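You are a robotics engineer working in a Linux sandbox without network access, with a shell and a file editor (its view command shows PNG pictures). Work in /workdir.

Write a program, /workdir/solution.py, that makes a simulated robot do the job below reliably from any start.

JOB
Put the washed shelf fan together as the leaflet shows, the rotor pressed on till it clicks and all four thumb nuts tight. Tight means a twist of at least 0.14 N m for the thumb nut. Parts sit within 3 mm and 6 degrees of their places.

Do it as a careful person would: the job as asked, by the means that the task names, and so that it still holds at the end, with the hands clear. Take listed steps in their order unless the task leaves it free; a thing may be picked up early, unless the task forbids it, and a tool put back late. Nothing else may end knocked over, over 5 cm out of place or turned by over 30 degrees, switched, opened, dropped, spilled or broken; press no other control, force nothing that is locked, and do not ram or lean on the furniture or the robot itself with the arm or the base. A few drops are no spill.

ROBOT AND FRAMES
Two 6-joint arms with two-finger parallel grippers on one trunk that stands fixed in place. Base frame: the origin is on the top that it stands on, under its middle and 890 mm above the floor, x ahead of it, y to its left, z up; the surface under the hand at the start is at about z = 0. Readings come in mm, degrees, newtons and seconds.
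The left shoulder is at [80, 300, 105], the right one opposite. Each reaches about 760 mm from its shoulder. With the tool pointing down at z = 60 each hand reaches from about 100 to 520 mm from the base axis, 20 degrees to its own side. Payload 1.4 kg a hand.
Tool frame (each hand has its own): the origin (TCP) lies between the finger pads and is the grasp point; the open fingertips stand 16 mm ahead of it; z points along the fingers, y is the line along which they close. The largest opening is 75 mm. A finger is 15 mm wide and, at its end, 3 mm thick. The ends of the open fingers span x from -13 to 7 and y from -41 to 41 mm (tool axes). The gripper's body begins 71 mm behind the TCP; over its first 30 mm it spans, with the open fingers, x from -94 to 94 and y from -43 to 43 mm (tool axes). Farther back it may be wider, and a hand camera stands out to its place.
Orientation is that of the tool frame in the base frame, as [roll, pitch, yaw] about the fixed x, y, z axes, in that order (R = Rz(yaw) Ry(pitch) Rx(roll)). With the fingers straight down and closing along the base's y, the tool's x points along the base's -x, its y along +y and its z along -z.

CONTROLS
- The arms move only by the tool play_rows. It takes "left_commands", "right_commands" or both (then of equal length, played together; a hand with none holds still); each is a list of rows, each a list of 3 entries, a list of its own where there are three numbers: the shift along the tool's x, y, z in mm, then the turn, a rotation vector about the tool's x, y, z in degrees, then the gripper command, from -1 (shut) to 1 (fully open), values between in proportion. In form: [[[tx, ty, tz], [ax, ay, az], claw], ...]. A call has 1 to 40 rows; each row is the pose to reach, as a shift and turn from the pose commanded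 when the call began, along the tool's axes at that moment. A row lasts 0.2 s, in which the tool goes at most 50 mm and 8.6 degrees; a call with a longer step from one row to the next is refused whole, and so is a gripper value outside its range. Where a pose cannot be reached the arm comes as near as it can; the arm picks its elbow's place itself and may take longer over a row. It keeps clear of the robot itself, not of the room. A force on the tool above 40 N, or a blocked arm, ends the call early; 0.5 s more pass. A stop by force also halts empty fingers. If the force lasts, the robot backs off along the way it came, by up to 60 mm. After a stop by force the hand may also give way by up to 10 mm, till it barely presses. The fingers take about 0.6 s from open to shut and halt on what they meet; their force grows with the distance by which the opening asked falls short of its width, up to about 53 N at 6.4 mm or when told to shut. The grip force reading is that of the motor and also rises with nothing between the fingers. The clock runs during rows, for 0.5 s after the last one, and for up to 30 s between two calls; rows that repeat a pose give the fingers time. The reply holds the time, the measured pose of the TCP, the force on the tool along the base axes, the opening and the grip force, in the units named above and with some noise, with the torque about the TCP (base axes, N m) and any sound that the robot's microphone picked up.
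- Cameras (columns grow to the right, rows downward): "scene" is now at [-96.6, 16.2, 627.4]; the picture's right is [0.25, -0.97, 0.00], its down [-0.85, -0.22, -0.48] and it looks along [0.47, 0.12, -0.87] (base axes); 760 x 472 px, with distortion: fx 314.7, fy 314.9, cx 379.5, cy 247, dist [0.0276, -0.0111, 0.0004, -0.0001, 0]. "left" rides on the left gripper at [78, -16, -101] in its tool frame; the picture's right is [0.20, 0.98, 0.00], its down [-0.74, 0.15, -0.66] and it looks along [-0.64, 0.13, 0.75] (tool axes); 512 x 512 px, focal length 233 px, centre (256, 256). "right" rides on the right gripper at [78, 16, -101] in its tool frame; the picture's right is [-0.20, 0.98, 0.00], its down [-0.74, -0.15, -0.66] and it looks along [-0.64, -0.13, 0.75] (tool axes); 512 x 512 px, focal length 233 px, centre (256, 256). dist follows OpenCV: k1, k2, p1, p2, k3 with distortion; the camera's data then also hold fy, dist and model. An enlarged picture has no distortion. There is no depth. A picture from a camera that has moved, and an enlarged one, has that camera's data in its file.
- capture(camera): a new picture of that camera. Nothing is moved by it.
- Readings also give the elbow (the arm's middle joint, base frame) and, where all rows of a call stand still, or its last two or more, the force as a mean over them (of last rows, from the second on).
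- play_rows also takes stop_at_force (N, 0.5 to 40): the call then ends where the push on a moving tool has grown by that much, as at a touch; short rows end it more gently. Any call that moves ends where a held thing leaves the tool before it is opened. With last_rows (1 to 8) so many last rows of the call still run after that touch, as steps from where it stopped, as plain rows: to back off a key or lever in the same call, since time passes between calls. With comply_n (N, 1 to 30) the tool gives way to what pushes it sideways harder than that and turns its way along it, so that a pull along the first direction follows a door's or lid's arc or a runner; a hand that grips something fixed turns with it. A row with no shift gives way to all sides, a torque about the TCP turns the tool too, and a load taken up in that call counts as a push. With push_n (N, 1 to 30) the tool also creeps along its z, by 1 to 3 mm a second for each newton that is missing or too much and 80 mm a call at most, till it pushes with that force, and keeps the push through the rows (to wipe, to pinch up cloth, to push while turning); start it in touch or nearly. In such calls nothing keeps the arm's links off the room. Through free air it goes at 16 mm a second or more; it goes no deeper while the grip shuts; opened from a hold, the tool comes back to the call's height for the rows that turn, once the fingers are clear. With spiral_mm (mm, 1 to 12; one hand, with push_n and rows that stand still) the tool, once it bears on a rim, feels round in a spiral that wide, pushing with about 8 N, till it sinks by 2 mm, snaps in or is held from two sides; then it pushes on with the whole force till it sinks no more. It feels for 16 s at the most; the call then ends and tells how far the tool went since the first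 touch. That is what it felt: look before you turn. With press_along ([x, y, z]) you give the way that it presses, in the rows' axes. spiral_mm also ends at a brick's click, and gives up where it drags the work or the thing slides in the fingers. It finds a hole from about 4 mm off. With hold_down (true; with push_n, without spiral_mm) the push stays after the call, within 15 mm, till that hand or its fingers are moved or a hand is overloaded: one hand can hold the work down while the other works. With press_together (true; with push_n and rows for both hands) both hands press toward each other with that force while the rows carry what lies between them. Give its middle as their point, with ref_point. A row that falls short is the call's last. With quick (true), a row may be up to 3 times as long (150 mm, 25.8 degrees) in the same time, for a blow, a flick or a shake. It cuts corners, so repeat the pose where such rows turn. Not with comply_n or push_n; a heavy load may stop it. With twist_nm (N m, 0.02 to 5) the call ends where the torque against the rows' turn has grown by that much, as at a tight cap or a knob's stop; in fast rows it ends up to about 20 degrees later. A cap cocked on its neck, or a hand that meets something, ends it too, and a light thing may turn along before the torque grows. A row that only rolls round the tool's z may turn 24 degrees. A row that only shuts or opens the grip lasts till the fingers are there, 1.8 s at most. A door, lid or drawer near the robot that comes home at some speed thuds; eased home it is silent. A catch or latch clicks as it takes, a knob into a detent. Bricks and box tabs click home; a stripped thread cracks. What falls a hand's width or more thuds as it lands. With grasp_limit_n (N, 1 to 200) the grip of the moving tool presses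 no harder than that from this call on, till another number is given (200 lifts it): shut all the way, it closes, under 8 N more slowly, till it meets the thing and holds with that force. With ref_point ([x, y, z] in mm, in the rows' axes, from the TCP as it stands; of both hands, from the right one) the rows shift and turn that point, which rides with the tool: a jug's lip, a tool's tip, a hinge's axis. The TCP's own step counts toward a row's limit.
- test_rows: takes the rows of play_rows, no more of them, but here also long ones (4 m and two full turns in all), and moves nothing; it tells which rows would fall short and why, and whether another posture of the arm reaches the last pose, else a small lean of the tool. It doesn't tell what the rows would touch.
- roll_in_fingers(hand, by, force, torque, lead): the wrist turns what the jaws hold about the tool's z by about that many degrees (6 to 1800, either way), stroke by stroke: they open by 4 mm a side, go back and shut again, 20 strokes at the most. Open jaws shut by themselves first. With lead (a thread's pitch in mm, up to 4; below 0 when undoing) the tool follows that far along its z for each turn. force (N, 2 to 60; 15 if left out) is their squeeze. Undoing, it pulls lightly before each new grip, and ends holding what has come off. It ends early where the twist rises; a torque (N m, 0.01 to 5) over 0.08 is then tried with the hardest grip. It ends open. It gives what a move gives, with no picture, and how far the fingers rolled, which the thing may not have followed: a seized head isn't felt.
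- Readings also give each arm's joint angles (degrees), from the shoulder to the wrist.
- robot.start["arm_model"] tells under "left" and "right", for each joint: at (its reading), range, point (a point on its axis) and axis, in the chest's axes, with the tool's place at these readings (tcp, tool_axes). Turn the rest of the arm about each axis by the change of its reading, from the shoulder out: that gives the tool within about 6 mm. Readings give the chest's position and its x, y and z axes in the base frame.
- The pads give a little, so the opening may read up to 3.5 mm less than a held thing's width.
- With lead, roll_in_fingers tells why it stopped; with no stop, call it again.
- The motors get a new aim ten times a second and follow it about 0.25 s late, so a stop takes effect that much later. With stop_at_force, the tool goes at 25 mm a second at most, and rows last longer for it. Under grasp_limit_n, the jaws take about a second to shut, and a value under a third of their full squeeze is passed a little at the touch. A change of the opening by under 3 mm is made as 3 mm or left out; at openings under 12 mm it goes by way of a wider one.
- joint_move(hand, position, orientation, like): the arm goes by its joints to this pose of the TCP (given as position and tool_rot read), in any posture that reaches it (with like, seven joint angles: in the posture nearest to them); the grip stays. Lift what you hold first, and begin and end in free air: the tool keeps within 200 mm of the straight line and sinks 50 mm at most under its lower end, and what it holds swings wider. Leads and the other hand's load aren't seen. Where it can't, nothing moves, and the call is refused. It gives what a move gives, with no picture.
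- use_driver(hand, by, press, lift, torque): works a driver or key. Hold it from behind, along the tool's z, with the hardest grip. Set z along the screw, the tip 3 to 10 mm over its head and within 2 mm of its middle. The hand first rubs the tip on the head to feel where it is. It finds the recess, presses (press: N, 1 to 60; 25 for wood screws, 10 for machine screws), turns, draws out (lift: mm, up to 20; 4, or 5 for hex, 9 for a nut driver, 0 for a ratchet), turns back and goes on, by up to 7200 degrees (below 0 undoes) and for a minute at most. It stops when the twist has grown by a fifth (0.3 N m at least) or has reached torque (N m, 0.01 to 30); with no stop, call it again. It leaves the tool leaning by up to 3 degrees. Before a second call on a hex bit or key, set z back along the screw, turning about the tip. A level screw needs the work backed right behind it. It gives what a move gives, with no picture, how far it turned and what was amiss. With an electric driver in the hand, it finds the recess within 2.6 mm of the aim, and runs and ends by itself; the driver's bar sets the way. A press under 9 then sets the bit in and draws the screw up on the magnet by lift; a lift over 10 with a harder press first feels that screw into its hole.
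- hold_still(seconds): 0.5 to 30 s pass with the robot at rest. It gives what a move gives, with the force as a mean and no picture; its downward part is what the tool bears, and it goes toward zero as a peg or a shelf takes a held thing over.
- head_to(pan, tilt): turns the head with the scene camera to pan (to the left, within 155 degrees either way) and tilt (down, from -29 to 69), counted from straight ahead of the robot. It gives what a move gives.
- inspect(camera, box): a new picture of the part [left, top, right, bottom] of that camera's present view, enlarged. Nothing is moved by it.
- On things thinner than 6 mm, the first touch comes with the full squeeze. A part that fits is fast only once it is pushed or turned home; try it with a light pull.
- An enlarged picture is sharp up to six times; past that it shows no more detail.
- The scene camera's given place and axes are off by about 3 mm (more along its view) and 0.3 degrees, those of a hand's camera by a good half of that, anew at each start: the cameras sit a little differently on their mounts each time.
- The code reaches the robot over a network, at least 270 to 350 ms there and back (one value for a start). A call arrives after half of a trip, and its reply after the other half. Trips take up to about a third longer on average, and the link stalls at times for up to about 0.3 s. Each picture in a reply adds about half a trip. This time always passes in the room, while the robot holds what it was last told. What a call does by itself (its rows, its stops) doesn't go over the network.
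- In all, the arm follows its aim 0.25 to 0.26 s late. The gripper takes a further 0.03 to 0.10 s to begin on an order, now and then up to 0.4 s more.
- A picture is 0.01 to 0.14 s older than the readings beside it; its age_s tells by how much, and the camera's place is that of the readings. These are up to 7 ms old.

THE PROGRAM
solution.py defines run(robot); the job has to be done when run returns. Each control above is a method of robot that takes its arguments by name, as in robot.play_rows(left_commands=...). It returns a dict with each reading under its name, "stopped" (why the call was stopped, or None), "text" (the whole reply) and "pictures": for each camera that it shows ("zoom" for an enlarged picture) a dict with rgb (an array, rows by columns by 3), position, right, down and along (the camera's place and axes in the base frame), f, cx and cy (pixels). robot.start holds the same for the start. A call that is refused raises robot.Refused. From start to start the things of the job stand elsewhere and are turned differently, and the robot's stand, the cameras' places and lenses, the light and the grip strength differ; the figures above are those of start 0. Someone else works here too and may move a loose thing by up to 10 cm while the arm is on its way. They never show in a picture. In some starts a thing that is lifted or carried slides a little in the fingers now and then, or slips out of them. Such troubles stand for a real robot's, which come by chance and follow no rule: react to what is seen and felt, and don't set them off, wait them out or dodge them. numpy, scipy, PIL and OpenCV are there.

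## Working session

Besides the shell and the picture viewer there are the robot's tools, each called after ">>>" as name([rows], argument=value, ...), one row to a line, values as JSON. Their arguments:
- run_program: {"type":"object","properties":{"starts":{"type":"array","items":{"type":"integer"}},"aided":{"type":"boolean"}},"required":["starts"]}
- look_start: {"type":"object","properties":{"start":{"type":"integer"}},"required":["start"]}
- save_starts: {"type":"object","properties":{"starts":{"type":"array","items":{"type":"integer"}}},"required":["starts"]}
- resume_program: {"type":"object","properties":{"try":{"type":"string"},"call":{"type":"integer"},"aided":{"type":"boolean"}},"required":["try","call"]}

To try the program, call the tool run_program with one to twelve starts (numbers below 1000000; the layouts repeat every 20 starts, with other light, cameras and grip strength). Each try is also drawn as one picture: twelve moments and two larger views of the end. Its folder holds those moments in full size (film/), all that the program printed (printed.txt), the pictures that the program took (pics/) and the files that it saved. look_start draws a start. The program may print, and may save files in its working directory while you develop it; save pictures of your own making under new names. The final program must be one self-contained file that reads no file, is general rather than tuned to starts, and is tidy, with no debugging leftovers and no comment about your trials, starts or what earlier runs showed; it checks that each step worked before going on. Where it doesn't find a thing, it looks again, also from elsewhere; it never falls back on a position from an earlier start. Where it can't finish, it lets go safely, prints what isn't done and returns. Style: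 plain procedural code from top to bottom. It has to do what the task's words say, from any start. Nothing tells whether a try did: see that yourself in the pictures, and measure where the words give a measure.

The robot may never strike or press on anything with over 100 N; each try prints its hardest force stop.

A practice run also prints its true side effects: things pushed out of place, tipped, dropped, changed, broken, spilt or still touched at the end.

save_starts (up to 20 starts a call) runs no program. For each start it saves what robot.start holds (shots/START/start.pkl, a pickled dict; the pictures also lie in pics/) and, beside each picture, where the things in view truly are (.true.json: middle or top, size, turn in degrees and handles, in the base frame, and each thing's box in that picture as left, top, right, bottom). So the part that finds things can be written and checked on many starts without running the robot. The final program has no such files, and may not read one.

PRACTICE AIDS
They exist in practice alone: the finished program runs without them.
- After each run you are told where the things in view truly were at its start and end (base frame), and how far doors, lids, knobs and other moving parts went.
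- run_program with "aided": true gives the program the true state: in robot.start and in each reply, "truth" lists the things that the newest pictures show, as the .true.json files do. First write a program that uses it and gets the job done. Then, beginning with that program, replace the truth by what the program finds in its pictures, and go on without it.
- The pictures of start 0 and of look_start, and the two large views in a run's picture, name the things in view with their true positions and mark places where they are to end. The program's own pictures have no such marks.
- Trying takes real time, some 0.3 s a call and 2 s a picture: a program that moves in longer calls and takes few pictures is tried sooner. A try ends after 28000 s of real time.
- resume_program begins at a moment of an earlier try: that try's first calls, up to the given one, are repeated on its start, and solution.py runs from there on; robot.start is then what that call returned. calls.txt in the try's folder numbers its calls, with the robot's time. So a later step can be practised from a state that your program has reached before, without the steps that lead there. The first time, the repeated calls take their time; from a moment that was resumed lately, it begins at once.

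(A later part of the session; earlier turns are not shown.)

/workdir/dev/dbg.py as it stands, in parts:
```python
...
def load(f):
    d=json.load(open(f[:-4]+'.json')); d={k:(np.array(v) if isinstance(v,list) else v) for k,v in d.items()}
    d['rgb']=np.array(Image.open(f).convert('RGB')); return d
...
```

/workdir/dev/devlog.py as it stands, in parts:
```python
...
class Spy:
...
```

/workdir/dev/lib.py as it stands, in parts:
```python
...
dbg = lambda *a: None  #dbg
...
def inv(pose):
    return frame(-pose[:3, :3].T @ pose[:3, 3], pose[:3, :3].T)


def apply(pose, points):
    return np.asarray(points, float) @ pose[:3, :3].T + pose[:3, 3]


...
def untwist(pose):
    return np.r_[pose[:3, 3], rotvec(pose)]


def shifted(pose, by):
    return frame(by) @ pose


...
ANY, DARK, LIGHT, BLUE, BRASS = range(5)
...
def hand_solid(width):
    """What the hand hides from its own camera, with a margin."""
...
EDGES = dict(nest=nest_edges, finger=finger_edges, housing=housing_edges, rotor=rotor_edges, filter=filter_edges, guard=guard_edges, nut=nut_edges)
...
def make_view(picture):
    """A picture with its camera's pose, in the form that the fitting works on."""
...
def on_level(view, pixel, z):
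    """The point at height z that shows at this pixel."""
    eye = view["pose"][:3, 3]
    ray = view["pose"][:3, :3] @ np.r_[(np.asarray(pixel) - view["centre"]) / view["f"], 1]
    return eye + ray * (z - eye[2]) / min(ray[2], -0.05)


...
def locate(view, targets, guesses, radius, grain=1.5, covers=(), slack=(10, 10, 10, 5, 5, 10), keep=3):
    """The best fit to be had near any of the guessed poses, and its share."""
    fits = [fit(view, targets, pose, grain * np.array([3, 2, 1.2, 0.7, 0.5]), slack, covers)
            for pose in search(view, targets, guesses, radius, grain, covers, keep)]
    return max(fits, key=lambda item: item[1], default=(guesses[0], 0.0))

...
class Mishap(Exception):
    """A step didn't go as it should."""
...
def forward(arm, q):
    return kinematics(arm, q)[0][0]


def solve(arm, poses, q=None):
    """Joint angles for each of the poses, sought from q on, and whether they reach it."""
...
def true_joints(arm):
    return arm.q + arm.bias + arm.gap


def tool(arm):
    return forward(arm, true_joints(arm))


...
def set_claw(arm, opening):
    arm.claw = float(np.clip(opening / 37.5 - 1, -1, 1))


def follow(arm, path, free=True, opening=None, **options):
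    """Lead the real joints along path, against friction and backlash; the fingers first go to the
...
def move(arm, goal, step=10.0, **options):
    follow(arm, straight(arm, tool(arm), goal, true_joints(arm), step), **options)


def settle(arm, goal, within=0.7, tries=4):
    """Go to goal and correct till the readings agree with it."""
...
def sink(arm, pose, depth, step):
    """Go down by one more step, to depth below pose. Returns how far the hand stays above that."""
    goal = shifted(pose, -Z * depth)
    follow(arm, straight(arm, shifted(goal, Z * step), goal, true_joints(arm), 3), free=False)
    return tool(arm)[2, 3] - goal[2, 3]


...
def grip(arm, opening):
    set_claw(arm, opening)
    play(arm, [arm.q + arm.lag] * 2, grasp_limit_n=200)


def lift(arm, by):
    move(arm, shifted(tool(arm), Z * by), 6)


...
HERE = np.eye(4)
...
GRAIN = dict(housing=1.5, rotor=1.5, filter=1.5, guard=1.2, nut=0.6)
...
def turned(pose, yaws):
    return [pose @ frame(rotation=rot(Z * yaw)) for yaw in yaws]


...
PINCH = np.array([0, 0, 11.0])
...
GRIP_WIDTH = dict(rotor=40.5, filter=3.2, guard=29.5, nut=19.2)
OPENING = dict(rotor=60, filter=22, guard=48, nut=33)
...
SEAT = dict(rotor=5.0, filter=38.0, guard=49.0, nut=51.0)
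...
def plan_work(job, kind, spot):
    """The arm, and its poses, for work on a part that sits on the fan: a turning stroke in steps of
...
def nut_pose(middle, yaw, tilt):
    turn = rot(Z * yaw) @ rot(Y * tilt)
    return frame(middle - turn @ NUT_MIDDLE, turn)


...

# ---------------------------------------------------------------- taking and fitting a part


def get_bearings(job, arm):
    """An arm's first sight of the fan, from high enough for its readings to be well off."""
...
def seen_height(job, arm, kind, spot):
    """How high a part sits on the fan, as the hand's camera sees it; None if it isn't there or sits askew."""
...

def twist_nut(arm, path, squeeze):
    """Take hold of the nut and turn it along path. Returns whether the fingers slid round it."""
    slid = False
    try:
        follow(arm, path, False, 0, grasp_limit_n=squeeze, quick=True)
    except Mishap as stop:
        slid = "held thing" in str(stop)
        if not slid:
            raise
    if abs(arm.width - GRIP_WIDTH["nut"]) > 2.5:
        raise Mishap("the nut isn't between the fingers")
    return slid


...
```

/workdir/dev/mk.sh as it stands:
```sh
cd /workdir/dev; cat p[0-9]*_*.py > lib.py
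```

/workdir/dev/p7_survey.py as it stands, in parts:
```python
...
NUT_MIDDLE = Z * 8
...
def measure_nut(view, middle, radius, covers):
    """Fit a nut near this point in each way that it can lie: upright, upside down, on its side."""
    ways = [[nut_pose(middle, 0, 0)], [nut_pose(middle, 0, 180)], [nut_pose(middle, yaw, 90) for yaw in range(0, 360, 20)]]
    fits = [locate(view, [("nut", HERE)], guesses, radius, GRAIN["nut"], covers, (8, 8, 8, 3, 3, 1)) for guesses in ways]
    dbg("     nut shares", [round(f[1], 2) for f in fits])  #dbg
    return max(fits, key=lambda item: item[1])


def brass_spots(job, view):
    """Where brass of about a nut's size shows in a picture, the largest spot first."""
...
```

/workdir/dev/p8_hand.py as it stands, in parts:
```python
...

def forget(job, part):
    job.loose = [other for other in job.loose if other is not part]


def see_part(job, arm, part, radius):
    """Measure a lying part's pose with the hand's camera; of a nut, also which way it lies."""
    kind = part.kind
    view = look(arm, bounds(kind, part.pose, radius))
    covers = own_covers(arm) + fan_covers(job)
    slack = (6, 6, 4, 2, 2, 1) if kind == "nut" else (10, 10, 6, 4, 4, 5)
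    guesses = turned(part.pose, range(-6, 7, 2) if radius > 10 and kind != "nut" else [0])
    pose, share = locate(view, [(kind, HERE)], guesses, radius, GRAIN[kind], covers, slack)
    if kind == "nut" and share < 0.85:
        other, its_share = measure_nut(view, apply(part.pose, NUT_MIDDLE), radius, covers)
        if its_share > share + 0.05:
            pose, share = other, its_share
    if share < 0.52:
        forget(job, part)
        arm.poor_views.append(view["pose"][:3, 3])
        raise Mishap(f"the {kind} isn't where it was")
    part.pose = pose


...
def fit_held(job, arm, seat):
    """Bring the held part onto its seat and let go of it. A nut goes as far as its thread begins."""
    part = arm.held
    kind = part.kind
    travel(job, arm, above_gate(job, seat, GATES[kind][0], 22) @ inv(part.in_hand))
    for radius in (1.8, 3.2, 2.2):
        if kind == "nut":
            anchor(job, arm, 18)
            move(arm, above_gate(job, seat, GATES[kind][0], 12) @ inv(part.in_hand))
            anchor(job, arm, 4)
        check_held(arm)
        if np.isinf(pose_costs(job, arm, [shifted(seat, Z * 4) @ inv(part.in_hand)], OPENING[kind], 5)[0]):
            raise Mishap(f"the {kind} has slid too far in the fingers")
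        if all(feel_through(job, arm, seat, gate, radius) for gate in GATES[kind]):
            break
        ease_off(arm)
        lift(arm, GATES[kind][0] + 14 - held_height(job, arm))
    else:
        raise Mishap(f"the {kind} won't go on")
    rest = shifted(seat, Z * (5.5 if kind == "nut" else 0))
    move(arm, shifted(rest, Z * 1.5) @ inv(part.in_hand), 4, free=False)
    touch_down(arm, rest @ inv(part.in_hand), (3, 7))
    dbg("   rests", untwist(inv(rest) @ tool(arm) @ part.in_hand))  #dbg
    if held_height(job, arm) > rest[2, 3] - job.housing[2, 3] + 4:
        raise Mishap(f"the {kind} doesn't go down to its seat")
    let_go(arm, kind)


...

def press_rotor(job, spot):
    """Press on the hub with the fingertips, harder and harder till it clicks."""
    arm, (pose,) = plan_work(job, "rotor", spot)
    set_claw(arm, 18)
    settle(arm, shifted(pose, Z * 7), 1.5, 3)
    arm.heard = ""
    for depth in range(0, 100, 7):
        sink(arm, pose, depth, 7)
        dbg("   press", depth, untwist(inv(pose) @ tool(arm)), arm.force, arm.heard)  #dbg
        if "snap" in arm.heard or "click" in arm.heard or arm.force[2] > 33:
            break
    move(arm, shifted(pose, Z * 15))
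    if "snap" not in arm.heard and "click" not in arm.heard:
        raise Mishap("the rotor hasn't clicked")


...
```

```bash
cd /workdir/dev; python - <<'EOF'
s=open('p8_hand.py').read()
a=s.index('def twist_nut(')
s=s[:a]+'''def twist_nut(arm, path):
    """Take hold of the nut and turn it along path. Returns whether the turn was cut short because
    the fingers slid round it; their limited grip keeps the twist from harming the thread."""
    slid = False
    try:
        follow(arm, path, False, 0, grasp_limit_n=55, quick=True)
    except Mishap as stop:
        slid = "held thing" in str(stop)
        if not slid:
            raise
    if abs(arm.width - GRIP_WIDTH["nut"]) > 2.5:
        raise Mishap("the nut isn't between the fingers")
    return slid


def tighten_nut(job, spot):
    """Spin the nut down stroke by stroke, till two strokes in a row end with well over the twist needed."""
    arm, poses = plan_work(job, "nut", spot)
    settle(arm, poses[0], 1.5, 2)
    drift, twists, resists = np.zeros(3), [0], False
    for _ in range(26):
        path = solve(arm, [shifted(pose, drift * k / (len(poses) - 1)) for k, pose in enumerate(poses)])[0]
        slid = twist_nut(arm, path[:13:2] if resists else path[::4])
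        twists = [twists[-1], arm.torque[2]]
        reached = np.abs(path[:, 5] - true_joints(arm)[5]).argmin()
        dbg("   stroke", resists, slid, reached * 5, apply(inv(job.housing) @ tool(arm), PINCH) - spot, drift, arm.force, arm.torque[2].round(2), arm.width, arm.lag[5].round(2))  #dbg
        if min(twists) > TIGHT + 0.03 and np.mean(twists) > TIGHT + 0.08:
            break
        if not (resists or slid):
            drift += 0.7 * (tool(arm) - forward(arm, path[-1]))[:3, 3] * [1, 1, 0]
        resists = slid or twists[-1] > TIGHT + 0.03
        follow(arm, list(path[reached::-4]) + [path[0]], opening=OPENING["nut"], quick=True)
    else:
        raise Mishap("the nut doesn't get tight")
    grip(arm, OPENING["nut"])
    lift(arm, 30)
    height = seen_height(job, arm, "nut", spot)
    if height is None or height > SEAT["nut"] + 3:
        raise Mishap("the nut isn't down on the guard")


'''
s=s.replace("# ---------------------------------------------------------------- taking and fitting a part\n","# ---------------------------------------------------------------- taking and fitting a part\n\nTIGHT = 0.14\n")
open('p8_hand.py','w').write(s)
EOF
sh mk.sh; cat > t24.py <<'EOF'
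import lib, glob, json, re, pickle, numpy as np
from lib import *
from PIL import Image
np.set_printoptions(precision=2,suppress=True,linewidth=200)
old=lib.nut_edges
def new(eye):
    r=old(eye); r[r[:,15]==DARK,15]=ANY; return r
for d in sorted(glob.glob('/workdir/runs/019_start*')):
    cks=sorted(glob.glob(d+'/ck_*.pkl'))
    if len(cks)<3: continue
    job=pickle.load(open(cks[2],'rb'))
    calls=[int(l.split()[0]) for l in open(d+'/calls.txt') if 'inspect' in l]
    files=dict(zip(calls,sorted(glob.glob(d+'/pics/*zoom.json'))))
    on=False; seen=set()
    for l in open(d+'/log.txt'):
        if 'PLAN nut' in l: on=True; hand=l.split()[4]
        if 'grasp error' in l or 'MISHAP' in l: on=False
        m=re.match(r'\s*(\d+)\s+\S+\s+fit \d+ nut',l)
        if on and m and m[1] not in seen:
            seen.add(m[1]); f=files[int(m[1])]; c=json.load(open(f)); c['rgb']=np.array(Image.open(f[:-4]+'png').convert('RGB'))
            v=make_view(c); arm=job.arms[hand=='right']
            T=v['pose']@inv(arm.given_mount); v['pose']=T@arm.mount
            tip=apply(T,PINCH); p=on_level(v,(256,256),0); e=v['pose'][:3,3]; ray=p-e
            mid=e+ray*((tip-e)[:2]@ray[:2])/(ray[:2]@ray[:2])
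            out=[]
            for fn in (old,new):
                lib.EDGES['nut']=fn
                ways = [[nut_pose(mid, 0, 0)], [nut_pose(mid, 0, 180)], [nut_pose(mid, yaw, 90) for yaw in range(0, 360, 20)]]
                out.append([locate(v,[('nut',HERE)],g,12,.6,[(hand_solid(33),T)],(8,8,8,3,3,1))[1] for g in (ways if fn is old else ways[:1])])
            print(d[-2:],m[1],np.array(out[0]),'%.2f'%out[1][0],end=' | ' if len(seen)%3 else '\n')
    print()
EOF
python t24.py
```

```text
40 120 [0.98 0.62 0.49] 0.98 | 40 123 [0.93 0.62 0.62] 0.93 | 40 126 [0.95 0.58 0.66] 0.95
40 216 [0.91 0.59 0.54] 0.91 | 40 218 [0.95 0.66 0.58] 0.95 | 40 221 [0.9  0.64 0.64] 0.90
40 281 [0.9  0.59 0.45] 0.90 | 40 283 [0.94 0.6  0.5 ] 0.95 | 40 287 [0.91 0.64 0.5 ] 0.94
40 364 [0.34 0.35 0.46] 0.36 | 40 391 [0.37 0.36 0.53] 0.33 | 40 394 [0.93 0.57 0.45] 0.93
40 396 [0.56 0.41 0.48] 0.54 | 40 399 [0.42 0.38 0.53] 0.43 | 40 427 [0.33 0.32 0.45] 0.34
40 430 [0.83 0.51 0.36] 0.83 | 40 432 [0.54 0.42 0.38] 0.56 | 40 434 [0.42 0.39 0.43] 0.42
40 462 [0.38 0.37 0.53] 0.39 | 40 465 [0.31 0.38 0.37] 0.38 | 40 492 [0.41 0.4  0.48] 0.42
40 495 [0.3  0.39 0.44] 0.34 | 40 522 [0.4  0.41 0.49] 0.41 | 40 524 [0.28 0.41 0.37] 0.28
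40 528 [0.38 0.38 0.67] 0.38 | 
41 113 [0.96 0.62 0.44] 0.96 | 41 115 [0.96 0.68 0.57] 0.97 | 41 119 [0.95 0.7  0.58] 0.99
41 173 [0.98 0.61 0.42] 0.98 | 41 175 [0.92 0.59 0.58] 0.92 | 41 179 [0.96 0.58 0.72] 0.96
41 236 [0.07 0.04 0.04] 0.07 | 41 249 [0.98 0.63 0.51] 0.98 | 41 252 [0.92 0.59 0.6 ] 0.92
41 255 [0.97 0.57 0.66] 0.97 | 41 312 [0.52 0.61 0.79] 0.53 | 41 314 [0.53 0.63 0.84] 0.59
41 316 [0.54 0.55 0.88] 0.58 | 41 328 [0.4  0.44 0.75] 0.43 | 41 331 [0.4  0.52 0.73] 0.42
41 333 [0.38 0.49 0.8 ] 0.40 | 41 345 [0.95 0.29 0.33] 0.95 | 41 347 [0.98 0.64 0.46] 0.98
41 350 [0.99 0.65 0.54] 0.99 | 
42 129 [0.96 0.59 0.4 ] 0.96 | 42 132 [0.94 0.61 0.52] 0.98 | 42 135 [0.92 0.62 0.52] 0.98
42 192 [0.98 0.36 0.45] 0.98 | 42 195 [0.92 0.59 0.6 ] 0.92 | 42 197 [0.96 0.56 0.7 ] 0.96
42 263 [0.98 0.6  0.56] 0.98 | 42 266 [0.96 0.58 0.64] 0.96 | 42 270 [0.96 0.58 0.68] 0.96
42 322 [0.55 0.86 0.42] 0.70 | 42 325 [0.78 0.88 0.52] 0.90 | 42 328 [0.8  0.95 0.63] 0.95
42 339 [0.32 0.53 0.68] 0.39 | 42 341 [0.49 0.59 0.75] 0.56 | 42 345 [0.52 0.57 0.74] 0.54
42 356 [0.95 0.6  0.5 ] 0.96 | 42 358 [0.98 0.64 0.58] 0.98 | 42 361 [0.92 0.63 0.66] 0.92

51 122 [0.98 0.46 0.52] 0.98 | 51 125 [0.99 0.62 0.58] 0.99 | 51 127 [0.98 0.61 0.58] 0.98
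51 178 [0. 0. 0.] 0.00 | 51 190 [0.98 0.65 0.63] 0.98 | 51 192 [0.97 0.62 0.53] 0.97
51 195 [0.99 0.62 0.6 ] 0.99 | 51 255 [0.96 0.58 0.55] 0.96 | 51 257 [0.91 0.6  0.54] 0.95
51 260 [0.92 0.62 0.56] 0.97 | 
```

```bash
cd /workdir/dev; python - <<'EOF'
def sub(f,a,b):
    s=open(f).read(); assert s.count(a)==1,(f,a); open(f,'w').write(s.replace(a,b))
sub('p7_survey.py','''    """Fit a nut near this point in each way that it can lie: upright, upside down, on its side."""''',
'''    """Fit a nut near this point in each way that it can lie: upright, upside down, on its side. The
    upright shape suits an upside-down nut fairly well too, so a collar that shows clearly decides."""''')
sub('p7_survey.py','''    return max(fits, key=lambda item: item[1])


def brass''','''    return max(fits[int(fits[1][1] > 0.77):], key=lambda item: item[1])


def brass''')
s=open('p8_hand.py').read()
a=s.index('    slack = (6, 6, 4, 2, 2, 1) if kind'); b=s.index('        forget(job, part)\n        arm.poor')
s=s[:a]+'''    if kind == "nut":
        pose, share = measure_nut(view, apply(part.pose, NUT_MIDDLE), radius, covers)
    else:
        guesses = turned(part.pose, range(-6, 7, 2) if radius > 10 else [0])
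        pose, share = locate(view, [(kind, HERE)], guesses, radius, GRAIN[kind], covers, (10, 10, 6, 4, 4, 5))
    if share < 0.56:
'''+s[b:]
a=s.index('def press_rotor('); b=s.index('def twist_nut(')
s=s[:a]+'''def clicked(job):
    return any(sound in arm.heard for arm in job.arms for sound in ("snap", "click"))


def press_rotor(job, spot):
    """Press on the hub with the fingertips, harder and harder till it clicks."""
    arm, (pose,) = plan_work(job, "rotor", spot)
    set_claw(arm, 18)
    settle(arm, shifted(pose, Z * 7), 1.5, 3)
    for depth in range(0, 100, 7):
        if clicked(job) or arm.force[2] > 33:
            break
        sink(arm, pose, depth, 7)
        dbg("   press", depth, untwist(inv(pose) @ tool(arm)), arm.force, arm.heard)  #dbg
    move(arm, shifted(pose, Z * 15))
    if not clicked(job):
        raise Mishap("the rotor hasn't clicked")


'''+s[b:]
open('p8_hand.py','w').write(s)
EOF
sh mk.sh; python t22.py 2>&1 | tail -22 | cut -c1-200
cat > /workdir/dev/driver.py <<'EOF'
import os, sys
os.environ['OMP_NUM_THREADS']=os.environ['OPENBLAS_NUM_THREADS']='1'
sys.path.insert(0,'/workdir/dev')
import devlog, lib, cv2
cv2.setNumThreads(1)
def run(robot):
    lib.run(devlog.Spy(robot))
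EOF
cp driver.py ../solution.py
```

```text
   filter  r1.8(237,-253|0)l6 | work r 6 1
   guard  r0.3(424,-208|0)l6 | work r 6 1
   nut  r0.1(196,-89|0)l0 | work r 0 41
   nut  l0.6(198,11|0)l12 | work l 6 41
   nut  l0.1(199,59|0)l6 | work l 0 41
   nut  r24.8(152,143|179)l36>l48 [3s] l4.9(209,99|90)l36>l48 [2s] r0.3(213,-29|0)l6 | work r 6 41
18
   rotor  l3.5(290,133|14)l17 | work r 0 1
   filter  r0.4(178,-89|10)l10 | work r 0 1
   guard  r1.3(220,-331|0)l6 | work r 0 1
   nut  r0.3(461,-106|0)l6 | work r 0 41
   nut  l2.6(432,129|0)l24 | work r 6 41
   nut  l0.9(489,120|0)l12 | work r 0 41
   nut  r4.2(310,-218|0)l30>l30 [3s] r0.1(378,-259|0)l6 | work r 0 41
19
   rotor  l0.5(360,198|0)l12 | work r 0 1
   filter  r1.4(232,-205|0)l6 | work r 6 1
   guard  r0.3(425,-205|0)l6 | work r 6 1
   nut  r0.2(251,55|0)l0 | work r 0 41
   nut  l0.5(454,230|0)l12 | work l 6 41
   nut  l0.2(427,79|0)l6 | work l 0 41
   nut  l2.7(464,127|0)l24 | work r 6 41
```

>>> run_program(starts=[60,61,62,63,64,65,66,67,68,69,70,71])

```text
start 60: the program ran to its end; ended at 192 s after 104 calls; force stops 0; side effects: none; picture: runs/024_start60/film.png
truly, at the start (base frame, mm): dust filter middle [212.0, -210.0, 18.0], turned -86.0 degrees; wire guard middle [143.0, -23.0, 19.0], turned 101.0 degrees; seven-vane rotor middle [167.0, 161.0, 27.0], turned 45.0 degrees; thumb nut middle [319.0, 150.0, 20.0], turned -132.0 degrees; thumb nut middle [443.0, 216.0, 20.0], turned -31.0 degrees; thumb nut middle [377.0, 29.0, 20.0], turned -171.0 degrees; thumb nut middle [417.0, 109.0, 20.0], turned -126.0 degrees; fan leaflet middle [547.0, -100.0, 133.0], turned -90.0 degrees; misting bottle trigger middle [219.0, 458.0, 184.0], turned to -0.0 degrees (shut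 0.0, open 20.0); misting bottle middle [189.0, 463.0, 114.0], turned 170.0 degrees; fan housing middle [290.0, -30.0, 44.0], turned -90.0 degrees; fan work board middle [290.0, -30.0, 12.0], turned -90.0 degrees
truly, at the end (base frame, mm): dust filter middle [212.0, -210.0, 18.0], turned -86.0 degrees; wire guard middle [143.0, -23.0, 19.0], turned 101.0 degrees; seven-vane rotor middle [290.0, -30.0, 32.0], turned 150.0 degrees; thumb nut middle [319.0, 150.0, 20.0], turned -132.0 degrees; thumb nut middle [443.0, 216.0, 20.0], turned -31.0 degrees; thumb nut middle [377.0, 29.0, 20.0], turned -171.0 degrees; thumb nut middle [417.0, 109.0, 20.0], turned -126.0 degrees; misting bottle trigger middle [219.0, 458.0, 184.0], turned to -0.0 degrees (shut 0.0, open 20.0); misting bottle middle [189.0, 463.0, 114.0], turned 170.0 degrees; fan leaflet middle [547.0, -100.0, 133.0], turned -90.0 degrees
truly, parts that move: misting bottle trigger turns from 0 (shut) to 20 (open) degrees: -0 at the start, -0 to -0 on the way, -0 at the end
Trouble with the filter: the filter lies where no hand can take it.
Trouble with the filter: the filter lies where no hand can take it.
Trouble with the filter: the filter lies where no hand can take it.
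Trouble with the filter: the filter lies where no hand can take it.
Trouble with the filter: the filter lies where no hand can take it.
Trouble with the filter: the filter lies where no hand can take it.
Not done: filter, guard, nut, nut, nut, nut.

start 61: the program ran to its end; ended at 575 s after 326 calls; force stops 0; side effects: none; picture: runs/024_start61/film.png
truly, at the start (base frame, mm): dust filter middle [219.0, -383.0, 18.0], turned 34.0 degrees; wire guard middle [422.0, -310.0, 20.0], turned -95.0 degrees; seven-vane rotor middle [325.0, 138.0, 25.0], turned -172.0 degrees; thumb nut middle [493.0, 85.0, 20.0], turned 104.0 degrees; thumb nut middle [196.0, -77.0, 20.0], turned -117.0 degrees; thumb nut middle [164.0, 9.0, 10.0], turned -90.0 degrees; thumb nut middle [464.0, -36.0, 20.0], turned -81.0 degrees; misting bottle trigger middle [269.0, 358.0, 184.0], turned to -0.0 degrees (shut 0.0, open 20.0); misting bottle middle [239.0, 363.0, 114.0], turned 170.0 degrees; fan housing middle [340.0, -130.0, 44.0], turned -90.0 degrees; fan work board middle [340.0, -130.0, 12.0], turned -90.0 degrees; fan leaflet middle [597.0, -200.0, 133.0], turned -90.0 degrees
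truly, at the end (base frame, mm): dust filter middle [340.0, -130.0, 56.0], turned 180.0 degrees; wire guard middle [378.0, -215.0, 57.0], turned -97.0 degrees; seven-vane rotor middle [340.0, -130.0, 32.0], turned 94.0 degrees; thumb nut middle [493.0, 85.0, 20.0], turned 104.0 degrees; thumb nut middle [196.0, -77.0, 20.0], turned -117.0 degrees; thumb nut middle [164.0, 9.0, 10.0], turned -90.0 degrees; thumb nut middle [464.0, -36.0, 20.0], turned -81.0 degrees; misting bottle trigger middle [269.0, 358.0, 184.0], turned to -0.0 degrees (shut 0.0, open 20.0); misting bottle middle [239.0, 363.0, 114.0], turned 170.0 degrees; fan housing middle [340.0, -130.0, 44.0], turned -90.0 degrees; fan leaflet middle [597.0, -200.0, 133.0], turned -90.0 degrees; fan work board middle [340.0, -130.0, 12.0], turned -90.0 degrees
truly, parts that move: misting bottle trigger turns from 0 (shut) to 20 (open) degrees: -0 at the start, -0 to -0 on the way, -0 at the end
Trouble with the guard: stopped in row 13 (right hand): the held thing left the tool; the commanded pose is now the measured one.
Trouble with the guard: the guard lies where no hand can take it.
Trouble with the guard: the guard isn't where it was.
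Trouble with the guard: the guard lies where no hand can take it.
Trouble with the guard: the guard lies where no hand can take it.
Trouble with the guard: the guard lies where no hand can take it.
Not done: guard, nut, nut, nut, nut.

start 62: the program ran to its end; ended at 832 s after 371 calls; force stops 0; side effects: none; picture: runs/024_start62/film.png
truly, at the start (base frame, mm): dust filter middle [224.0, -198.0, 18.0], turned 145.0 degrees; wire guard middle [422.0, -210.0, 20.0], turned -95.0 degrees; seven-vane rotor middle [294.0, 224.0, 27.0], turned 148.0 degrees; thumb nut middle [533.0, 180.0, 8.0], turned 46.0 degrees; thumb nut middle [206.0, 69.0, 20.0], turned 142.0 degrees; thumb nut middle [420.0, 260.0, 8.0], turned -15.0 degrees; thumb nut middle [397.0, 160.0, 20.0], turned -45.0 degrees; misting bottle middle [239.0, 463.0, 114.0], turned 170.0 degrees; fan leaflet middle [597.0, -100.0, 133.0], turned -90.0 degrees; fan housing middle [340.0, -30.0, 44.0], turned -90.0 degrees; fan work board middle [340.0, -30.0, 12.0], turned -90.0 degrees
truly, at the end (base frame, mm): dust filter middle [340.0, -31.0, 55.0], turned 179.0 degrees; wire guard middle [340.0, -31.0, 69.0], turned -91.0 degrees; seven-vane rotor middle [340.0, -30.0, 32.0], turned 117.0 degrees; thumb nut middle [288.0, 23.0, 71.0], turned -57.0 degrees; thumb nut middle [287.0, -82.0, 71.0], turned 58.0 degrees; thumb nut middle [392.0, -83.0, 71.0], turned 167.0 degrees; thumb nut middle [393.0, 22.0, 71.0], turned -113.0 degrees; misting bottle trigger middle [269.0, 458.0, 184.0], turned to -0.0 degrees (shut 0.0, open 20.0); misting bottle middle [239.0, 463.0, 114.0], turned 170.0 degrees
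truly, parts that move: misting bottle trigger turns from 0 (shut) to 20 (open) degrees: -0 at the start, -0 to -0 on the way, -0 at the end
The fan is put together.

start 63: the program ran to its end; ended at 895 s after 421 calls; force stops 0; side effects: none; picture: runs/024_start63/film.png
truly, at the start (base frame, mm): dust filter middle [174.0, -146.0, 17.0], turned -93.0 degrees; wire guard middle [415.0, -150.0, 20.0], turned 95.0 degrees; seven-vane rotor middle [184.0, 78.0, 27.0], turned -84.0 degrees; thumb nut middle [444.0, 57.0, 20.0], turned 176.0 degrees; thumb nut middle [194.0, 198.0, 20.0], turned -169.0 degrees; thumb nut middle [352.0, 278.0, 20.0], turned 5.0 degrees; thumb nut middle [292.0, 303.0, 20.0], turned -85.0 degrees; fan housing middle [340.0, 70.0, 44.0], turned -90.0 degrees; fan work board middle [340.0, 70.0, 12.0], turned -90.0 degrees; misting bottle trigger middle [269.0, 558.0, 184.0], turned to -0.0 degrees (shut 0.0, open 20.0); misting bottle middle [239.0, 563.0, 114.0], turned 170.0 degrees; fan leaflet middle [597.0, 0.0, 133.0], turned -90.0 degrees
truly, at the end (base frame, mm): dust filter middle [340.0, 70.0, 56.0], turned -1.0 degrees; wire guard middle [340.0, 70.0, 69.0], turned 89.0 degrees; thumb nut middle [287.0, 18.0, 71.0], turned 122.0 degrees; thumb nut middle [194.0, 198.0, 20.0], turned -169.0 degrees; thumb nut middle [352.0, 278.0, 20.0], turned 5.0 degrees; thumb nut middle [292.0, 303.0, 20.0], turned -85.0 degrees; misting bottle trigger middle [269.0, 558.0, 184.0], turned to -0.0 degrees (shut 0.0, open 20.0); misting bottle middle [239.0, 563.0, 114.0], turned 170.0 degrees; fan housing middle [340.0, 70.0, 44.0], turned -91.0 degrees; fan work board middle [340.0, 70.0, 12.0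], turned -90.0 degrees
truly, parts that move: misting bottle trigger turns from 0 (shut) to 20 (open) degrees: -0 at the start, -0 to -0 on the way, -0 at the end
Trouble with the nut: the nut can't be brought into a good position.
Trouble with the nut: the nut can't be brought into a good position.
Trouble with the nut: the nut can't be brought into a good position.
Trouble with the nut: the nut can't be brought into a good position.
Trouble with the nut: the nut can't be brought into a good position.
Trouble with the nut: the nut can't be brought into a good position.
Not done: nut, nut, nut.

start 64: the program ran to its end; ended at 827 s after 374 calls; force stops 0; side effects: none; picture: runs/024_start64/film.png
truly, at the start (base frame, mm): dust filter middle [194.0, -132.0, 18.0], turned -27.0 degrees; wire guard middle [422.0, -110.0, 20.0], turned -95.0 degrees; seven-vane rotor middle [171.0, 186.0, 25.0], turned -78.0 degrees; thumb nut middle [359.0, 188.0, 20.0], turned 78.0 degrees; thumb nut middle [203.0, 70.0, 20.0], turned 154.0 degrees; thumb nut middle [408.0, 189.0, 20.0], turned 16.0 degrees; thumb nut middle [457.0, 119.0, 20.0], turned -32.0 degrees; fan housing middle [340.0, 70.0, 44.0], turned -90.0 degrees; fan work board middle [340.0, 70.0, 12.0], turned -90.0 degrees; misting bottle trigger middle [269.0, 558.0, 184.0], turned to -0.0 degrees (shut 0.0, open 20.0); misting bottle middle [239.0, 563.0, 114.0], turned 170.0 degrees; fan leaflet middle [597.0, 0.0, 133.0], turned -90.0 degrees
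truly, at the end (base frame, mm): dust filter middle [340.0, 70.0, 55.0], turned 89.0 degrees; wire guard middle [340.0, 70.0, 69.0], turned -91.0 degrees; thumb nut middle [392.0, 17.0, 71.0], turned -3.0 degrees; thumb nut middle [288.0, 123.0, 71.0], turned -175.0 degrees; thumb nut middle [287.0, 18.0, 71.0], turned -67.0 degrees; thumb nut middle [393.0, 122.0, 71.0], turned -80.0 degrees; misting bottle trigger middle [269.0, 558.0, 184.0], turned to -0.0 degrees (shut 0.0, open 20.0); fan housing middle [340.0, 70.0, 44.0], turned -91.0 degrees; misting bottle middle [239.0, 563.0, 114.0], turned 170.0 degrees; fan work board middle [340.0, 70.0, 12.0], turned -90.0 degrees
truly, parts that move: misting bottle trigger turns from 0 (shut) to 20 (open) degrees: -0 at the start, -0 to -0 on the way, -0 at the end
Trouble with the nut: the nut isn't where it was.
The fan is put together.

start 65: the program ran to its end; ended at 824 s after 369 calls; force stops 0; side effects: none; picture: runs/024_start65/film.png
truly, at the start (base frame, mm): dust filter middle [187.0, -233.0, 18.0], turned -7.0 degrees; wire guard middle [391.0, -260.0, 20.0], turned 169.0 degrees; seven-vane rotor middle [191.0, 109.0, 27.0], turned 123.0 degrees; thumb nut middle [450.0, 174.0, 20.0], turned -148.0 degrees; thumb nut middle [400.0, 227.0, 20.0], turned 93.0 degrees; thumb nut middle [241.0, -12.0, 20.0], turned 74.0 degrees; thumb nut middle [450.0, 1.0, 20.0], turned 154.0 degrees; misting bottle middle [239.0, 463.0, 114.0], turned 170.0 degrees; fan leaflet middle [597.0, -100.0, 133.0], turned -90.0 degrees; fan housing middle [340.0, -30.0, 44.0], turned -90.0 degrees; fan work board middle [340.0, -30.0, 12.0], turned -90.0 degrees
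truly, at the end (base frame, mm): dust filter middle [339.0, -31.0, 55.0], turned -91.0 degrees; wire guard middle [339.0, -31.0, 69.0], turned 179.0 degrees; thumb nut middle [288.0, 23.0, 71.0], turned 125.0 degrees; thumb nut middle [393.0, 22.0, 71.0], turned 8.0 degrees; thumb nut middle [287.0, -82.0, 71.0], turned -75.0 degrees; thumb nut middle [392.0, -83.0, 71.0], turned 69.0 degrees; misting bottle trigger middle [269.0, 458.0, 184.0], turned to -0.0 degrees (shut 0.0, open 20.0); misting bottle middle [239.0, 463.0, 114.0], turned 170.0 degrees
truly, parts that move: misting bottle trigger turns from 0 (shut) to 20 (open) degrees: -0 at the start, -0 to -0 on the way, -0 at the end
The fan is put together.

start 66: the program ran to its end; ended at 902 s after 402 calls; force stops 1, the hardest at 40 N; side effects: none; picture: runs/024_start66/film.png
truly, at the start (base frame, mm): dust filter middle [246.0, -230.0, 18.0], turned -52.0 degrees; wire guard middle [416.0, -175.0, 20.0], turned 178.0 degrees; seven-vane rotor middle [191.0, 165.0, 27.0], turned -110.0 degrees; thumb nut middle [222.0, -49.0, 20.0], turned 31.0 degrees; thumb nut middle [563.0, 154.0, 10.0], turned -15.0 degrees; thumb nut middle [254.0, 49.0, 20.0], turned -174.0 degrees; thumb nut middle [371.0, 85.0, 20.0], turned 75.0 degrees; misting bottle middle [239.0, 463.0, 114.0], turned 170.0 degrees; fan leaflet middle [597.0, -100.0, 133.0], turned -90.0 degrees; fan housing middle [340.0, -30.0, 44.0], turned -90.0 degrees; fan work board middle [340.0, -30.0, 12.0], turned -90.0 degrees
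truly, at the end (base frame, mm): dust filter middle [340.0, -31.0, 55.0], turned -1.0 degrees; wire guard middle [340.0, -31.0, 69.0], turned 179.0 degrees; thumb nut middle [287.0, -82.0, 71.0], turned -71.0 degrees; thumb nut middle [249.0, 100.0, 22.0], turned -62.0 degrees; thumb nut middle [288.0, 23.0, 71.0], turned 78.0 degrees; thumb nut middle [393.0, 22.0, 71.0], turned 2.0 degrees; misting bottle trigger middle [269.0, 458.0, 184.0], turned to -0.0 degrees (shut 0.0, open 20.0); misting bottle middle [239.0, 463.0, 114.0], turned 170.0 degrees
truly, parts that move: misting bottle trigger turns from 0 (shut) to 20 (open) degrees: -0 at the start, -0 to -0 on the way, -0 at the end
Trouble with the rotor: stopped in row 2 (right hand): the force on the tool passed its limit at 40 N (the readings are from after the stop); the commanded pose is now the measured one.
Trouble with the nut: the nut isn't where it was.
Trouble with the nut: the nut isn't where it was.
Trouble with the nut: the nut isn't where it was.
Trouble with the nut: the nut isn't where it was.
Trouble with the nut: the nut isn't where it was.
Trouble with the nut: the nut isn't where it was.
Not done: nut.

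start 67: the program ran to its end; ended at 137 s after 128 calls; force stops 0; side effects: none; picture: runs/024_start67/film.png
truly, at the start (base frame, mm): dust filter middle [213.0, -200.0, 18.0], turned 108.0 degrees; wire guard middle [382.0, -244.0, 20.0], turned 105.0 degrees; seven-vane rotor middle [283.0, 196.0, 27.0], turned 97.0 degrees; thumb nut middle [194.0, 157.0, 20.0], turned -5.0 degrees; thumb nut middle [254.0, 0.0, 20.0], turned 59.0 degrees; thumb nut middle [472.0, -81.0, 20.0], turned -23.0 degrees; thumb nut middle [429.0, 150.0, 20.0], turned 152.0 degrees; misting bottle middle [239.0, 463.0, 114.0], turned 170.0 degrees; fan leaflet middle [597.0, -100.0, 133.0], turned -90.0 degrees; fan housing middle [340.0, -30.0, 44.0], turned -90.0 degrees; fan work board middle [340.0, -30.0, 12.0], turned -90.0 degrees
truly, at the end (base frame, mm): dust filter middle [213.0, -200.0, 18.0], turned 108.0 degrees; wire guard middle [382.0, -244.0, 20.0], turned 105.0 degrees; seven-vane rotor middle [283.0, 196.0, 27.0], turned 97.0 degrees; thumb nut middle [194.0, 157.0, 20.0], turned -5.0 degrees; thumb nut middle [254.0, 0.0, 20.0], turned 59.0 degrees; thumb nut middle [472.0, -81.0, 20.0], turned -23.0 degrees; thumb nut middle [429.0, 150.0, 20.0], turned 152.0 degrees; misting bottle middle [239.0, 463.0, 114.0], turned 170.0 degrees
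truly, parts that move: misting bottle trigger turns from 0 (shut) to 20 (open) degrees: -0 at the start, -0 to -0 on the way, -0 at the end
Trouble with the rotor: the fan's housing is not to be seen.
Trouble with the rotor: the fan's housing is not to be seen.
Trouble with the rotor: the fan's housing is not to be seen.
Trouble with the rotor: the fan's housing is not to be seen.
Trouble with the rotor: the fan's housing is not to be seen.
Trouble with the rotor: the fan's housing is not to be seen.
Not done: rotor, filter, guard, nut, nut, nut, nut.

start 68: the program ran to its end; ended at 624 s after 327 calls; force stops 0; side effects: none; picture: runs/024_start68/film.png
truly, at the start (base frame, mm): dust filter middle [128.0, -119.0, 17.0], turned -16.0 degrees; wire guard middle [372.0, -160.0, 20.0], turned -95.0 degrees; seven-vane rotor middle [154.0, 67.0, 27.0], turned -80.0 degrees; thumb nut middle [180.0, 206.0, 20.0], turned 125.0 degrees; thumb nut middle [396.0, 237.0, 20.0], turned 16.0 degrees; thumb nut middle [423.0, 42.0, 20.0], turned 169.0 degrees; thumb nut middle [264.0, 218.0, 20.0], turned 177.0 degrees; misting bottle trigger middle [219.0, 508.0, 184.0], turned to -0.0 degrees (shut 0.0, open 20.0); fan leaflet middle [547.0, -50.0, 133.0], turned -90.0 degrees; fan housing middle [290.0, 20.0, 44.0], turned -90.0 degrees; misting bottle middle [189.0, 513.0, 114.0], turned 170.0 degrees; fan work board middle [290.0, 20.0, 12.0], turned -90.0 degrees
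truly, at the end (base frame, mm): dust filter middle [290.0, 20.0, 55.0], turned 0.0 degrees; wire guard middle [290.0, 19.0, 69.0], turned -90.0 degrees; thumb nut middle [238.0, 73.0, 76.0], turned -99.0 degrees; thumb nut middle [237.0, -32.0, 71.0], turned -83.0 degrees; thumb nut middle [233.0, 53.0, 70.0], turned 147.0 degrees; thumb nut middle [343.0, 72.0, 71.0], turned 109.0 degrees; misting bottle middle [189.0, 513.0, 114.0], turned 170.0 degrees
truly, parts that move: misting bottle trigger turns from 0 (shut) to 20 (open) degrees: -0 at the start, -0 to -0 on the way, -0 at the end
Trouble with the nut: the nut doesn't sit in its place.
Trouble with the nut: the fan is out of reach.
Trouble with the nut: the fan is out of reach.
Trouble with the nut: the fan is out of reach.
Trouble with the nut: the fan is out of reach.
Trouble with the nut: the fan is out of reach.
Not done: nut, nut.

start 69: the program ran to its end; ended at 835 s after 374 calls; force stops 0; side effects: none; picture: runs/024_start69/film.png
truly, at the start (base frame, mm): dust filter middle [204.0, -109.0, 18.0], turned 119.0 degrees; wire guard middle [383.0, -140.0, 20.0], turned -23.0 degrees; seven-vane rotor middle [204.0, 141.0, 27.0], turned -101.0 degrees; thumb nut middle [376.0, 187.0, 20.0], turned -109.0 degrees; thumb nut middle [457.0, 9.0, 20.0], turned -167.0 degrees; thumb nut middle [382.0, 305.0, 20.0], turned -47.0 degrees; thumb nut middle [297.0, 263.0, 20.0], turned 39.0 degrees; fan housing middle [340.0, 70.0, 44.0], turned -90.0 degrees; fan work board middle [340.0, 70.0, 12.0], turned -90.0 degrees; misting bottle trigger middle [269.0, 558.0, 184.0], turned to -0.0 degrees (shut 0.0, open 20.0); misting bottle middle [239.0, 563.0, 114.0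], turned 170.0 degrees; fan leaflet middle [597.0, 0.0, 133.0], turned -90.0 degrees
truly, at the end (base frame, mm): dust filter middle [340.0, 69.0, 55.0], turned 179.0 degrees; wire guard middle [340.0, 69.0, 69.0], turned -1.0 degrees; thumb nut middle [287.0, 18.0, 71.0], turned 164.0 degrees; thumb nut middle [288.0, 123.0, 71.0], turned 95.0 degrees; thumb nut middle [392.0, 17.0, 71.0], turned -164.0 degrees; thumb nut middle [393.0, 122.0, 71.0], turned -31.0 degrees; misting bottle trigger middle [269.0, 558.0, 184.0], turned to -0.0 degrees (shut 0.0, open 20.0); misting bottle middle [239.0, 563.0, 114.0], turned 170.0 degrees; fan housing middle [340.0, 70.0, 44.0], turned -91.0 degrees
truly, parts that move: misting bottle trigger turns from 0 (shut) to 20 (open) degrees: -0 at the start, -0 to -0 on the way, -0 at the end
Trouble with the nut: the nut isn't where it was.
The fan is put together.

start 70: the program ran to its end; ended at 385 s after 200 calls; force stops 0; side effects: none; picture: runs/024_start70/film.png
truly, at the start (base frame, mm): dust filter middle [244.0, -247.0, 18.0], turned -147.0 degrees; wire guard middle [422.0, -210.0, 20.0], turned -95.0 degrees; seven-vane rotor middle [173.0, 134.0, 26.0], turned 151.0 degrees; thumb nut middle [298.0, 90.0, 20.0], turned 169.0 degrees; thumb nut middle [478.0, 227.0, 20.0], turned -175.0 degrees; thumb nut middle [246.0, -66.0, 20.0], turned -120.0 degrees; thumb nut middle [376.0, 70.0, 20.0], turned 12.0 degrees; misting bottle middle [239.0, 463.0, 114.0], turned 170.0 degrees; fan leaflet middle [597.0, -100.0, 133.0], turned -90.0 degrees; fan housing middle [340.0, -30.0, 44.0], turned -90.0 degrees; fan work board middle [340.0, -30.0, 12.0], turned -90.0 degrees
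truly, at the end (base frame, mm): dust filter middle [341.0, -29.0, 56.0], turned -90.0 degrees; wire guard middle [341.0, -29.0, 69.0], turned -90.0 degrees; thumb nut middle [298.0, 90.0, 20.0], turned 170.0 degrees; thumb nut middle [478.0, 227.0, 20.0], turned -175.0 degrees; thumb nut middle [246.0, -66.0, 20.0], turned -120.0 degrees; thumb nut middle [376.0, 70.0, 20.0], turned 12.0 degrees; misting bottle trigger middle [269.0, 458.0, 184.0], turned to -0.0 degrees (shut 0.0, open 20.0); misting bottle middle [239.0, 463.0, 114.0], turned 170.0 degrees
truly, parts that move: misting bottle trigger turns from 0 (shut) to 20 (open) degrees: -0 at the start, -0 to -0 on the way, -0 at the end
Trouble with the nut: the left hand's camera doesn't find the fan.
Trouble with the nut: the left hand's camera doesn't find the fan.
Trouble with the nut: the left hand's camera doesn't find the fan.
Trouble with the nut: the left hand's camera doesn't find the fan.
Trouble with the nut: the left hand's camera doesn't find the fan.
Trouble with the nut: the left hand's camera doesn't find the fan.
Not done: nut, nut, nut, nut.

start 71: the program ran to its end; ended at 856 s after 370 calls; force stops 0; side effects: none; picture: runs/024_start71/film.png
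truly, at the start (base frame, mm): dust filter middle [181.0, -125.0, 18.0], turned 5.0 degrees; wire guard middle [344.0, -124.0, 20.0], turned 162.0 degrees; seven-vane rotor middle [301.0, 266.0, 27.0], turned 21.0 degrees; thumb nut middle [148.0, 0.0, 8.0], turned -9.0 degrees; thumb nut middle [190.0, 136.0, 20.0], turned 64.0 degrees; thumb nut middle [247.0, 171.0, 20.0], turned 21.0 degrees; thumb nut middle [447.0, 322.0, 20.0], turned 91.0 degrees; fan housing middle [340.0, 70.0, 44.0], turned -90.0 degrees; fan work board middle [340.0, 70.0, 12.0], turned -90.0 degrees; misting bottle trigger middle [269.0, 558.0, 184.0], turned to -0.0 degrees (shut 0.0, open 20.0); misting bottle middle [239.0, 563.0, 114.0], turned 170.0 degrees; fan leaflet middle [597.0, 0.0, 133.0], turned -90.0 degrees
truly, at the end (base frame, mm): dust filter middle [340.0, 70.0, 55.0], turned 89.0 degrees; wire guard middle [340.0, 70.0, 69.0], turned 179.0 degrees; seven-vane rotor middle [340.0, 70.0, 32.0], turned -22.0 degrees; thumb nut middle [392.0, 17.0, 71.0], turned 38.0 degrees; thumb nut middle [288.0, 123.0, 71.0], turned 6.0 degrees; thumb nut middle [393.0, 122.0, 71.0], turned -70.0 degrees; thumb nut middle [287.0, 18.0, 71.0], turned -15.0 degrees; misting bottle trigger middle [269.0, 558.0, 184.0], turned to -0.0 degrees (shut 0.0, open 20.0); misting bottle middle [239.0, 563.0, 114.0], turned 170.0 degrees; fan housing middle [340.0, 70.0, 44.0], turned -91.0 degrees
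truly, parts that move: misting bottle trigger turns from 0 (shut) to 20 (open) degrees: -0 at the start, -0 to -0 on the way, -0 at the end
The fan is put together.
```

```bash
cd /workdir/runs; echo == 60; grep -E "PLAN|MISHAP|survey|shares" 024_start60/log.txt | grep -v "nut shares" | cut -c1-250 | head -8; echo == 63; awk '$1>195' 024_start63/log.txt | grep -v settle | cut -c1-150 | head -34; echo == 67; head -14 024_start67/log.txt | cut -c1-120; echo == 70; awk '$1>=108' 024_start70/log.txt | cut -c1-150 | head -12
```

```text
== 60
   7    8.7       filter shares [0.86]
   8    8.7       rotor shares [0.98]
   9    8.7       guard shares [0.78, 0.77]
  12    8.7    survey [('filter', array([ 212., -208.,    8.]), 0), ('rotor', array([165., 162.,   9.]), 0), ('guard', array([142., -21.,   9.]), 1), ('nut', array([437., 217.,  12.]), 1), ('nut', array([315., 151.,  12.]), 0), ('nut', array([412., 1
  13    8.7    survey [('filter', array([ 212., -208.,    8.]), 0), ('rotor', array([165., 162.,   9.]), 0), ('guard', array([142., -21.,   9.]), 1), ('nut', array([437., 217.,  12.]), 1), ('nut', array([315., 151.,  12.]), 0), ('nut', array([412., 1
  14    8.7    survey [('filter', array([ 212., -208.,    8.]), 0), ('rotor', array([165., 162.,   9.]), 0), ('guard', array([142., -21.,   9.]), 1), ('nut', array([437., 217.,  12.]), 1), ('nut', array([315., 151.,  12.]), 0), ('nut', array([412., 1
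  18   26.0    survey [('filter', array([ 212., -208.,    8.]), 0), ('rotor', array([165., 162.,   9.]), 0), ('guard', array([142., -21.,   9.]), 1), ('nut', array([437., 217.,  12.]), 1), ('nut', array([315., 151.,  12.]), 0), ('nut', array([412., 1
  18   26.0 PLAN rotor left 1.0 [165.  162.3   8.6] direct
== 63
CKPT 1 call 58
CKPT 2 call 85
CKPT 3 call 120
CKPT 4 call 193
 196  367.3 PLAN nut left 25.4 [192.7 194.   27.5] [237.4 -59.2  30.7]
 198  375.5       fit 85 nut 1.00 [-3.6 -0.7  1.  -0.  -0.4  0. ]
 198  375.5       fit 86 nut 0.71 [ 3.7 -0.7 -3.5 -0.2 -1.5  0. ]
 198  375.5       fit 87 nut 0.14 [   0.6    4.9   25.4 -179.7   -0.     0.2]
 198  375.5      nut shares [1.0, 0.71, 0.14]
 199  378.1 PLAN nut left 1.2 [189.1 193.3  11.5] direct
 201  382.2       fit 88 nut 0.94 [ 3.1  0.4  4.5 -0.1  0.7  0. ]
 201  382.2       fit 89 nut 0.72 [-3.6  0.3 -6.7 -0.1 -0.1 -0. ]
 201  382.2       fit 90 nut 0.61 [  -0.2   -0.4    8.8 -161.2   -0.1    0.8]
 201  382.2      nut shares [0.94, 0.72, 0.61]
 203  384.6       fit 91 nut 0.79 [-0.1  0.2 -0.5 -0.5  0.6 -0. ]
 203  384.6       fit 92 nut 0.76 [-0.2  0.2 -2.3  0.3  0.6 -0. ]
 203  384.6       fit 93 nut 0.59 [   2.3   -4.4   13.5 -141.6   -0.3    0.8]
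 203  384.6      nut shares [0.79, 0.76, 0.59]
 205  386.9       fit 94 nut 0.83 [ 0.1 -0.4 -0.7 -0.2  1.2  0. ]
 205  386.9       fit 95 nut 0.81 [-0.6 -0.4 -2.2 -0.2  1.1  0. ]
 205  386.9       fit 96 nut 0.68 [ -2.9   6.   16.6 141.1   0.2   0.5]
 205  386.9      nut shares [0.83, 0.81, 0.68]
 206  389.6 PLAN nut left 25.4 [192.7 193.6  27.5] [237.4 -59.2  30.7]
 208  397.9       fit 97 nut 1.00 [-3.5 -0.3  0.7 -0.3 -0.7  0. ]
 208  397.9       fit 98 nut 0.71 [ 3.7 -0.2 -3.9 -0.5 -0.  -0. ]
 208  397.9       fit 99 nut 0.20 [   1.     0.2   26.1 -180.     0.     0.3]
 208  397.9      nut shares [1.0, 0.71, 0.2]
 209  400.5 PLAN nut left 1.2 [189.1 193.3  11.5] direct
 211  404.7       fit 100 nut 0.97 [ 3.2  0.3  4.7 -0.   0.1 -0. ]
 211  404.7       fit 101 nut 0.75 [-3.5  0.2 -7.1 -0.2 -0.3 -0. ]
 211  404.7       fit 102 nut 0.59 [   3.1    3.1    9.  -179.9   -0.     0.9]
 211  404.7      nut shares [0.97, 0.75, 0.59]
 213  407.3       fit 103 nut 0.80 [-0.   0.3 -0.8 -0.2  0.6 -0. ]
 213  407.3       fit 104 nut 0.79 [-0.4  0.1 -1.7  0.   0.6 -0. ]
== 67
   0    0.0       fit 1 fin 0.98 [ 2.9 -0.9 -2.9 -0.   0.   0. ]
   0    0.0       fit 2 fin 0.99 [ 1.8  0.1 -1.5  0.   0.   0. ]
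   6    8.9       fit 3 hou+nes 0.45 [-2.8 -0.7  0.  -0.  -0.  -0.2]
   7    8.9       fit 4 hou+nes 0.23 [ 0.7 -1.5 -0.   0.  -0.  17.4]
   9    8.9       fit 5 hou+nes 0.46 [-2.8 -0.7  0.  -0.  -0.  -0.2]
  10    8.9       fit 6 hou+nes 0.24 [ 0.8  5.3  0.   0.  -0.  17.4]
  12    8.9       fit 7 hou+nes 0.46 [-2.8 -0.7  0.  -0.  -0.  -0.2]
  13    8.9       fit 8 hou+nes 0.15 [ -2.6 -12.5   0.    0.   -0.  -21.1]
  17   21.1       fit 9 hou+nes 0.49 [-1.9 -0.6  0.  -0.  -0.  -0.2]
  18   21.1       fit 10 hou+nes 0.17 [-3.6 21.7 -0.   0.  -0.  17.5]
  22   26.7       fit 11 hou+nes 0.36 [ 0.   1.   0.  -0.  -0.   0.1]
  23   26.7       fit 12 hou+nes 0.22 [ 0.9  3.7 -0.   0.  -0.  17.4]
  23   26.7 MISHAP rotor the fan's housing is not to be seen
  27   31.7       fit 13 hou+nes 0.45 [-2.8 -0.7  0.  -0.  -0.  -0.2]
== 70
CKPT 1 call 73
CKPT 2 call 98
 108  169.5       fit 55 gua 0.84 [-0.4  0.2  0.3 -0.  -0.1 -0. ]
 108  169.5    grasp error [-0.4  0.4  0.5  0.1  0.   0. ]
 111  173.7       fit 56 gua 0.81 [ 0.3 -0.   0.1  0.1 -0.  -0.2]
 111  173.7    held 29.4 [ 0.3 -0.1 -0.5 -0.1  0.   0.1]
 113  177.9       fit 57 gua 0.80 [-0.2  0.2 -0.   0.1  0.2  0. ]
 114  180.0       settle [-0.8 -1.2 -0.3] [-0.2  0.3 -0.2]
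 115  181.2       settle [-0.7 -0.8 -0.3] [-0.1  0.2  0.1]
 116  182.4       settle [-0.3 -0.5  0.1] [-0.1  0.1 -0.1]
 117  184.5    gate 64 [0. 0.] [ 0.  -0.5] 56.6 [0.5 0.1 0.4]
 119  187.3       touch 3 3.3 [ 0.1 -0.7  2.4]
```

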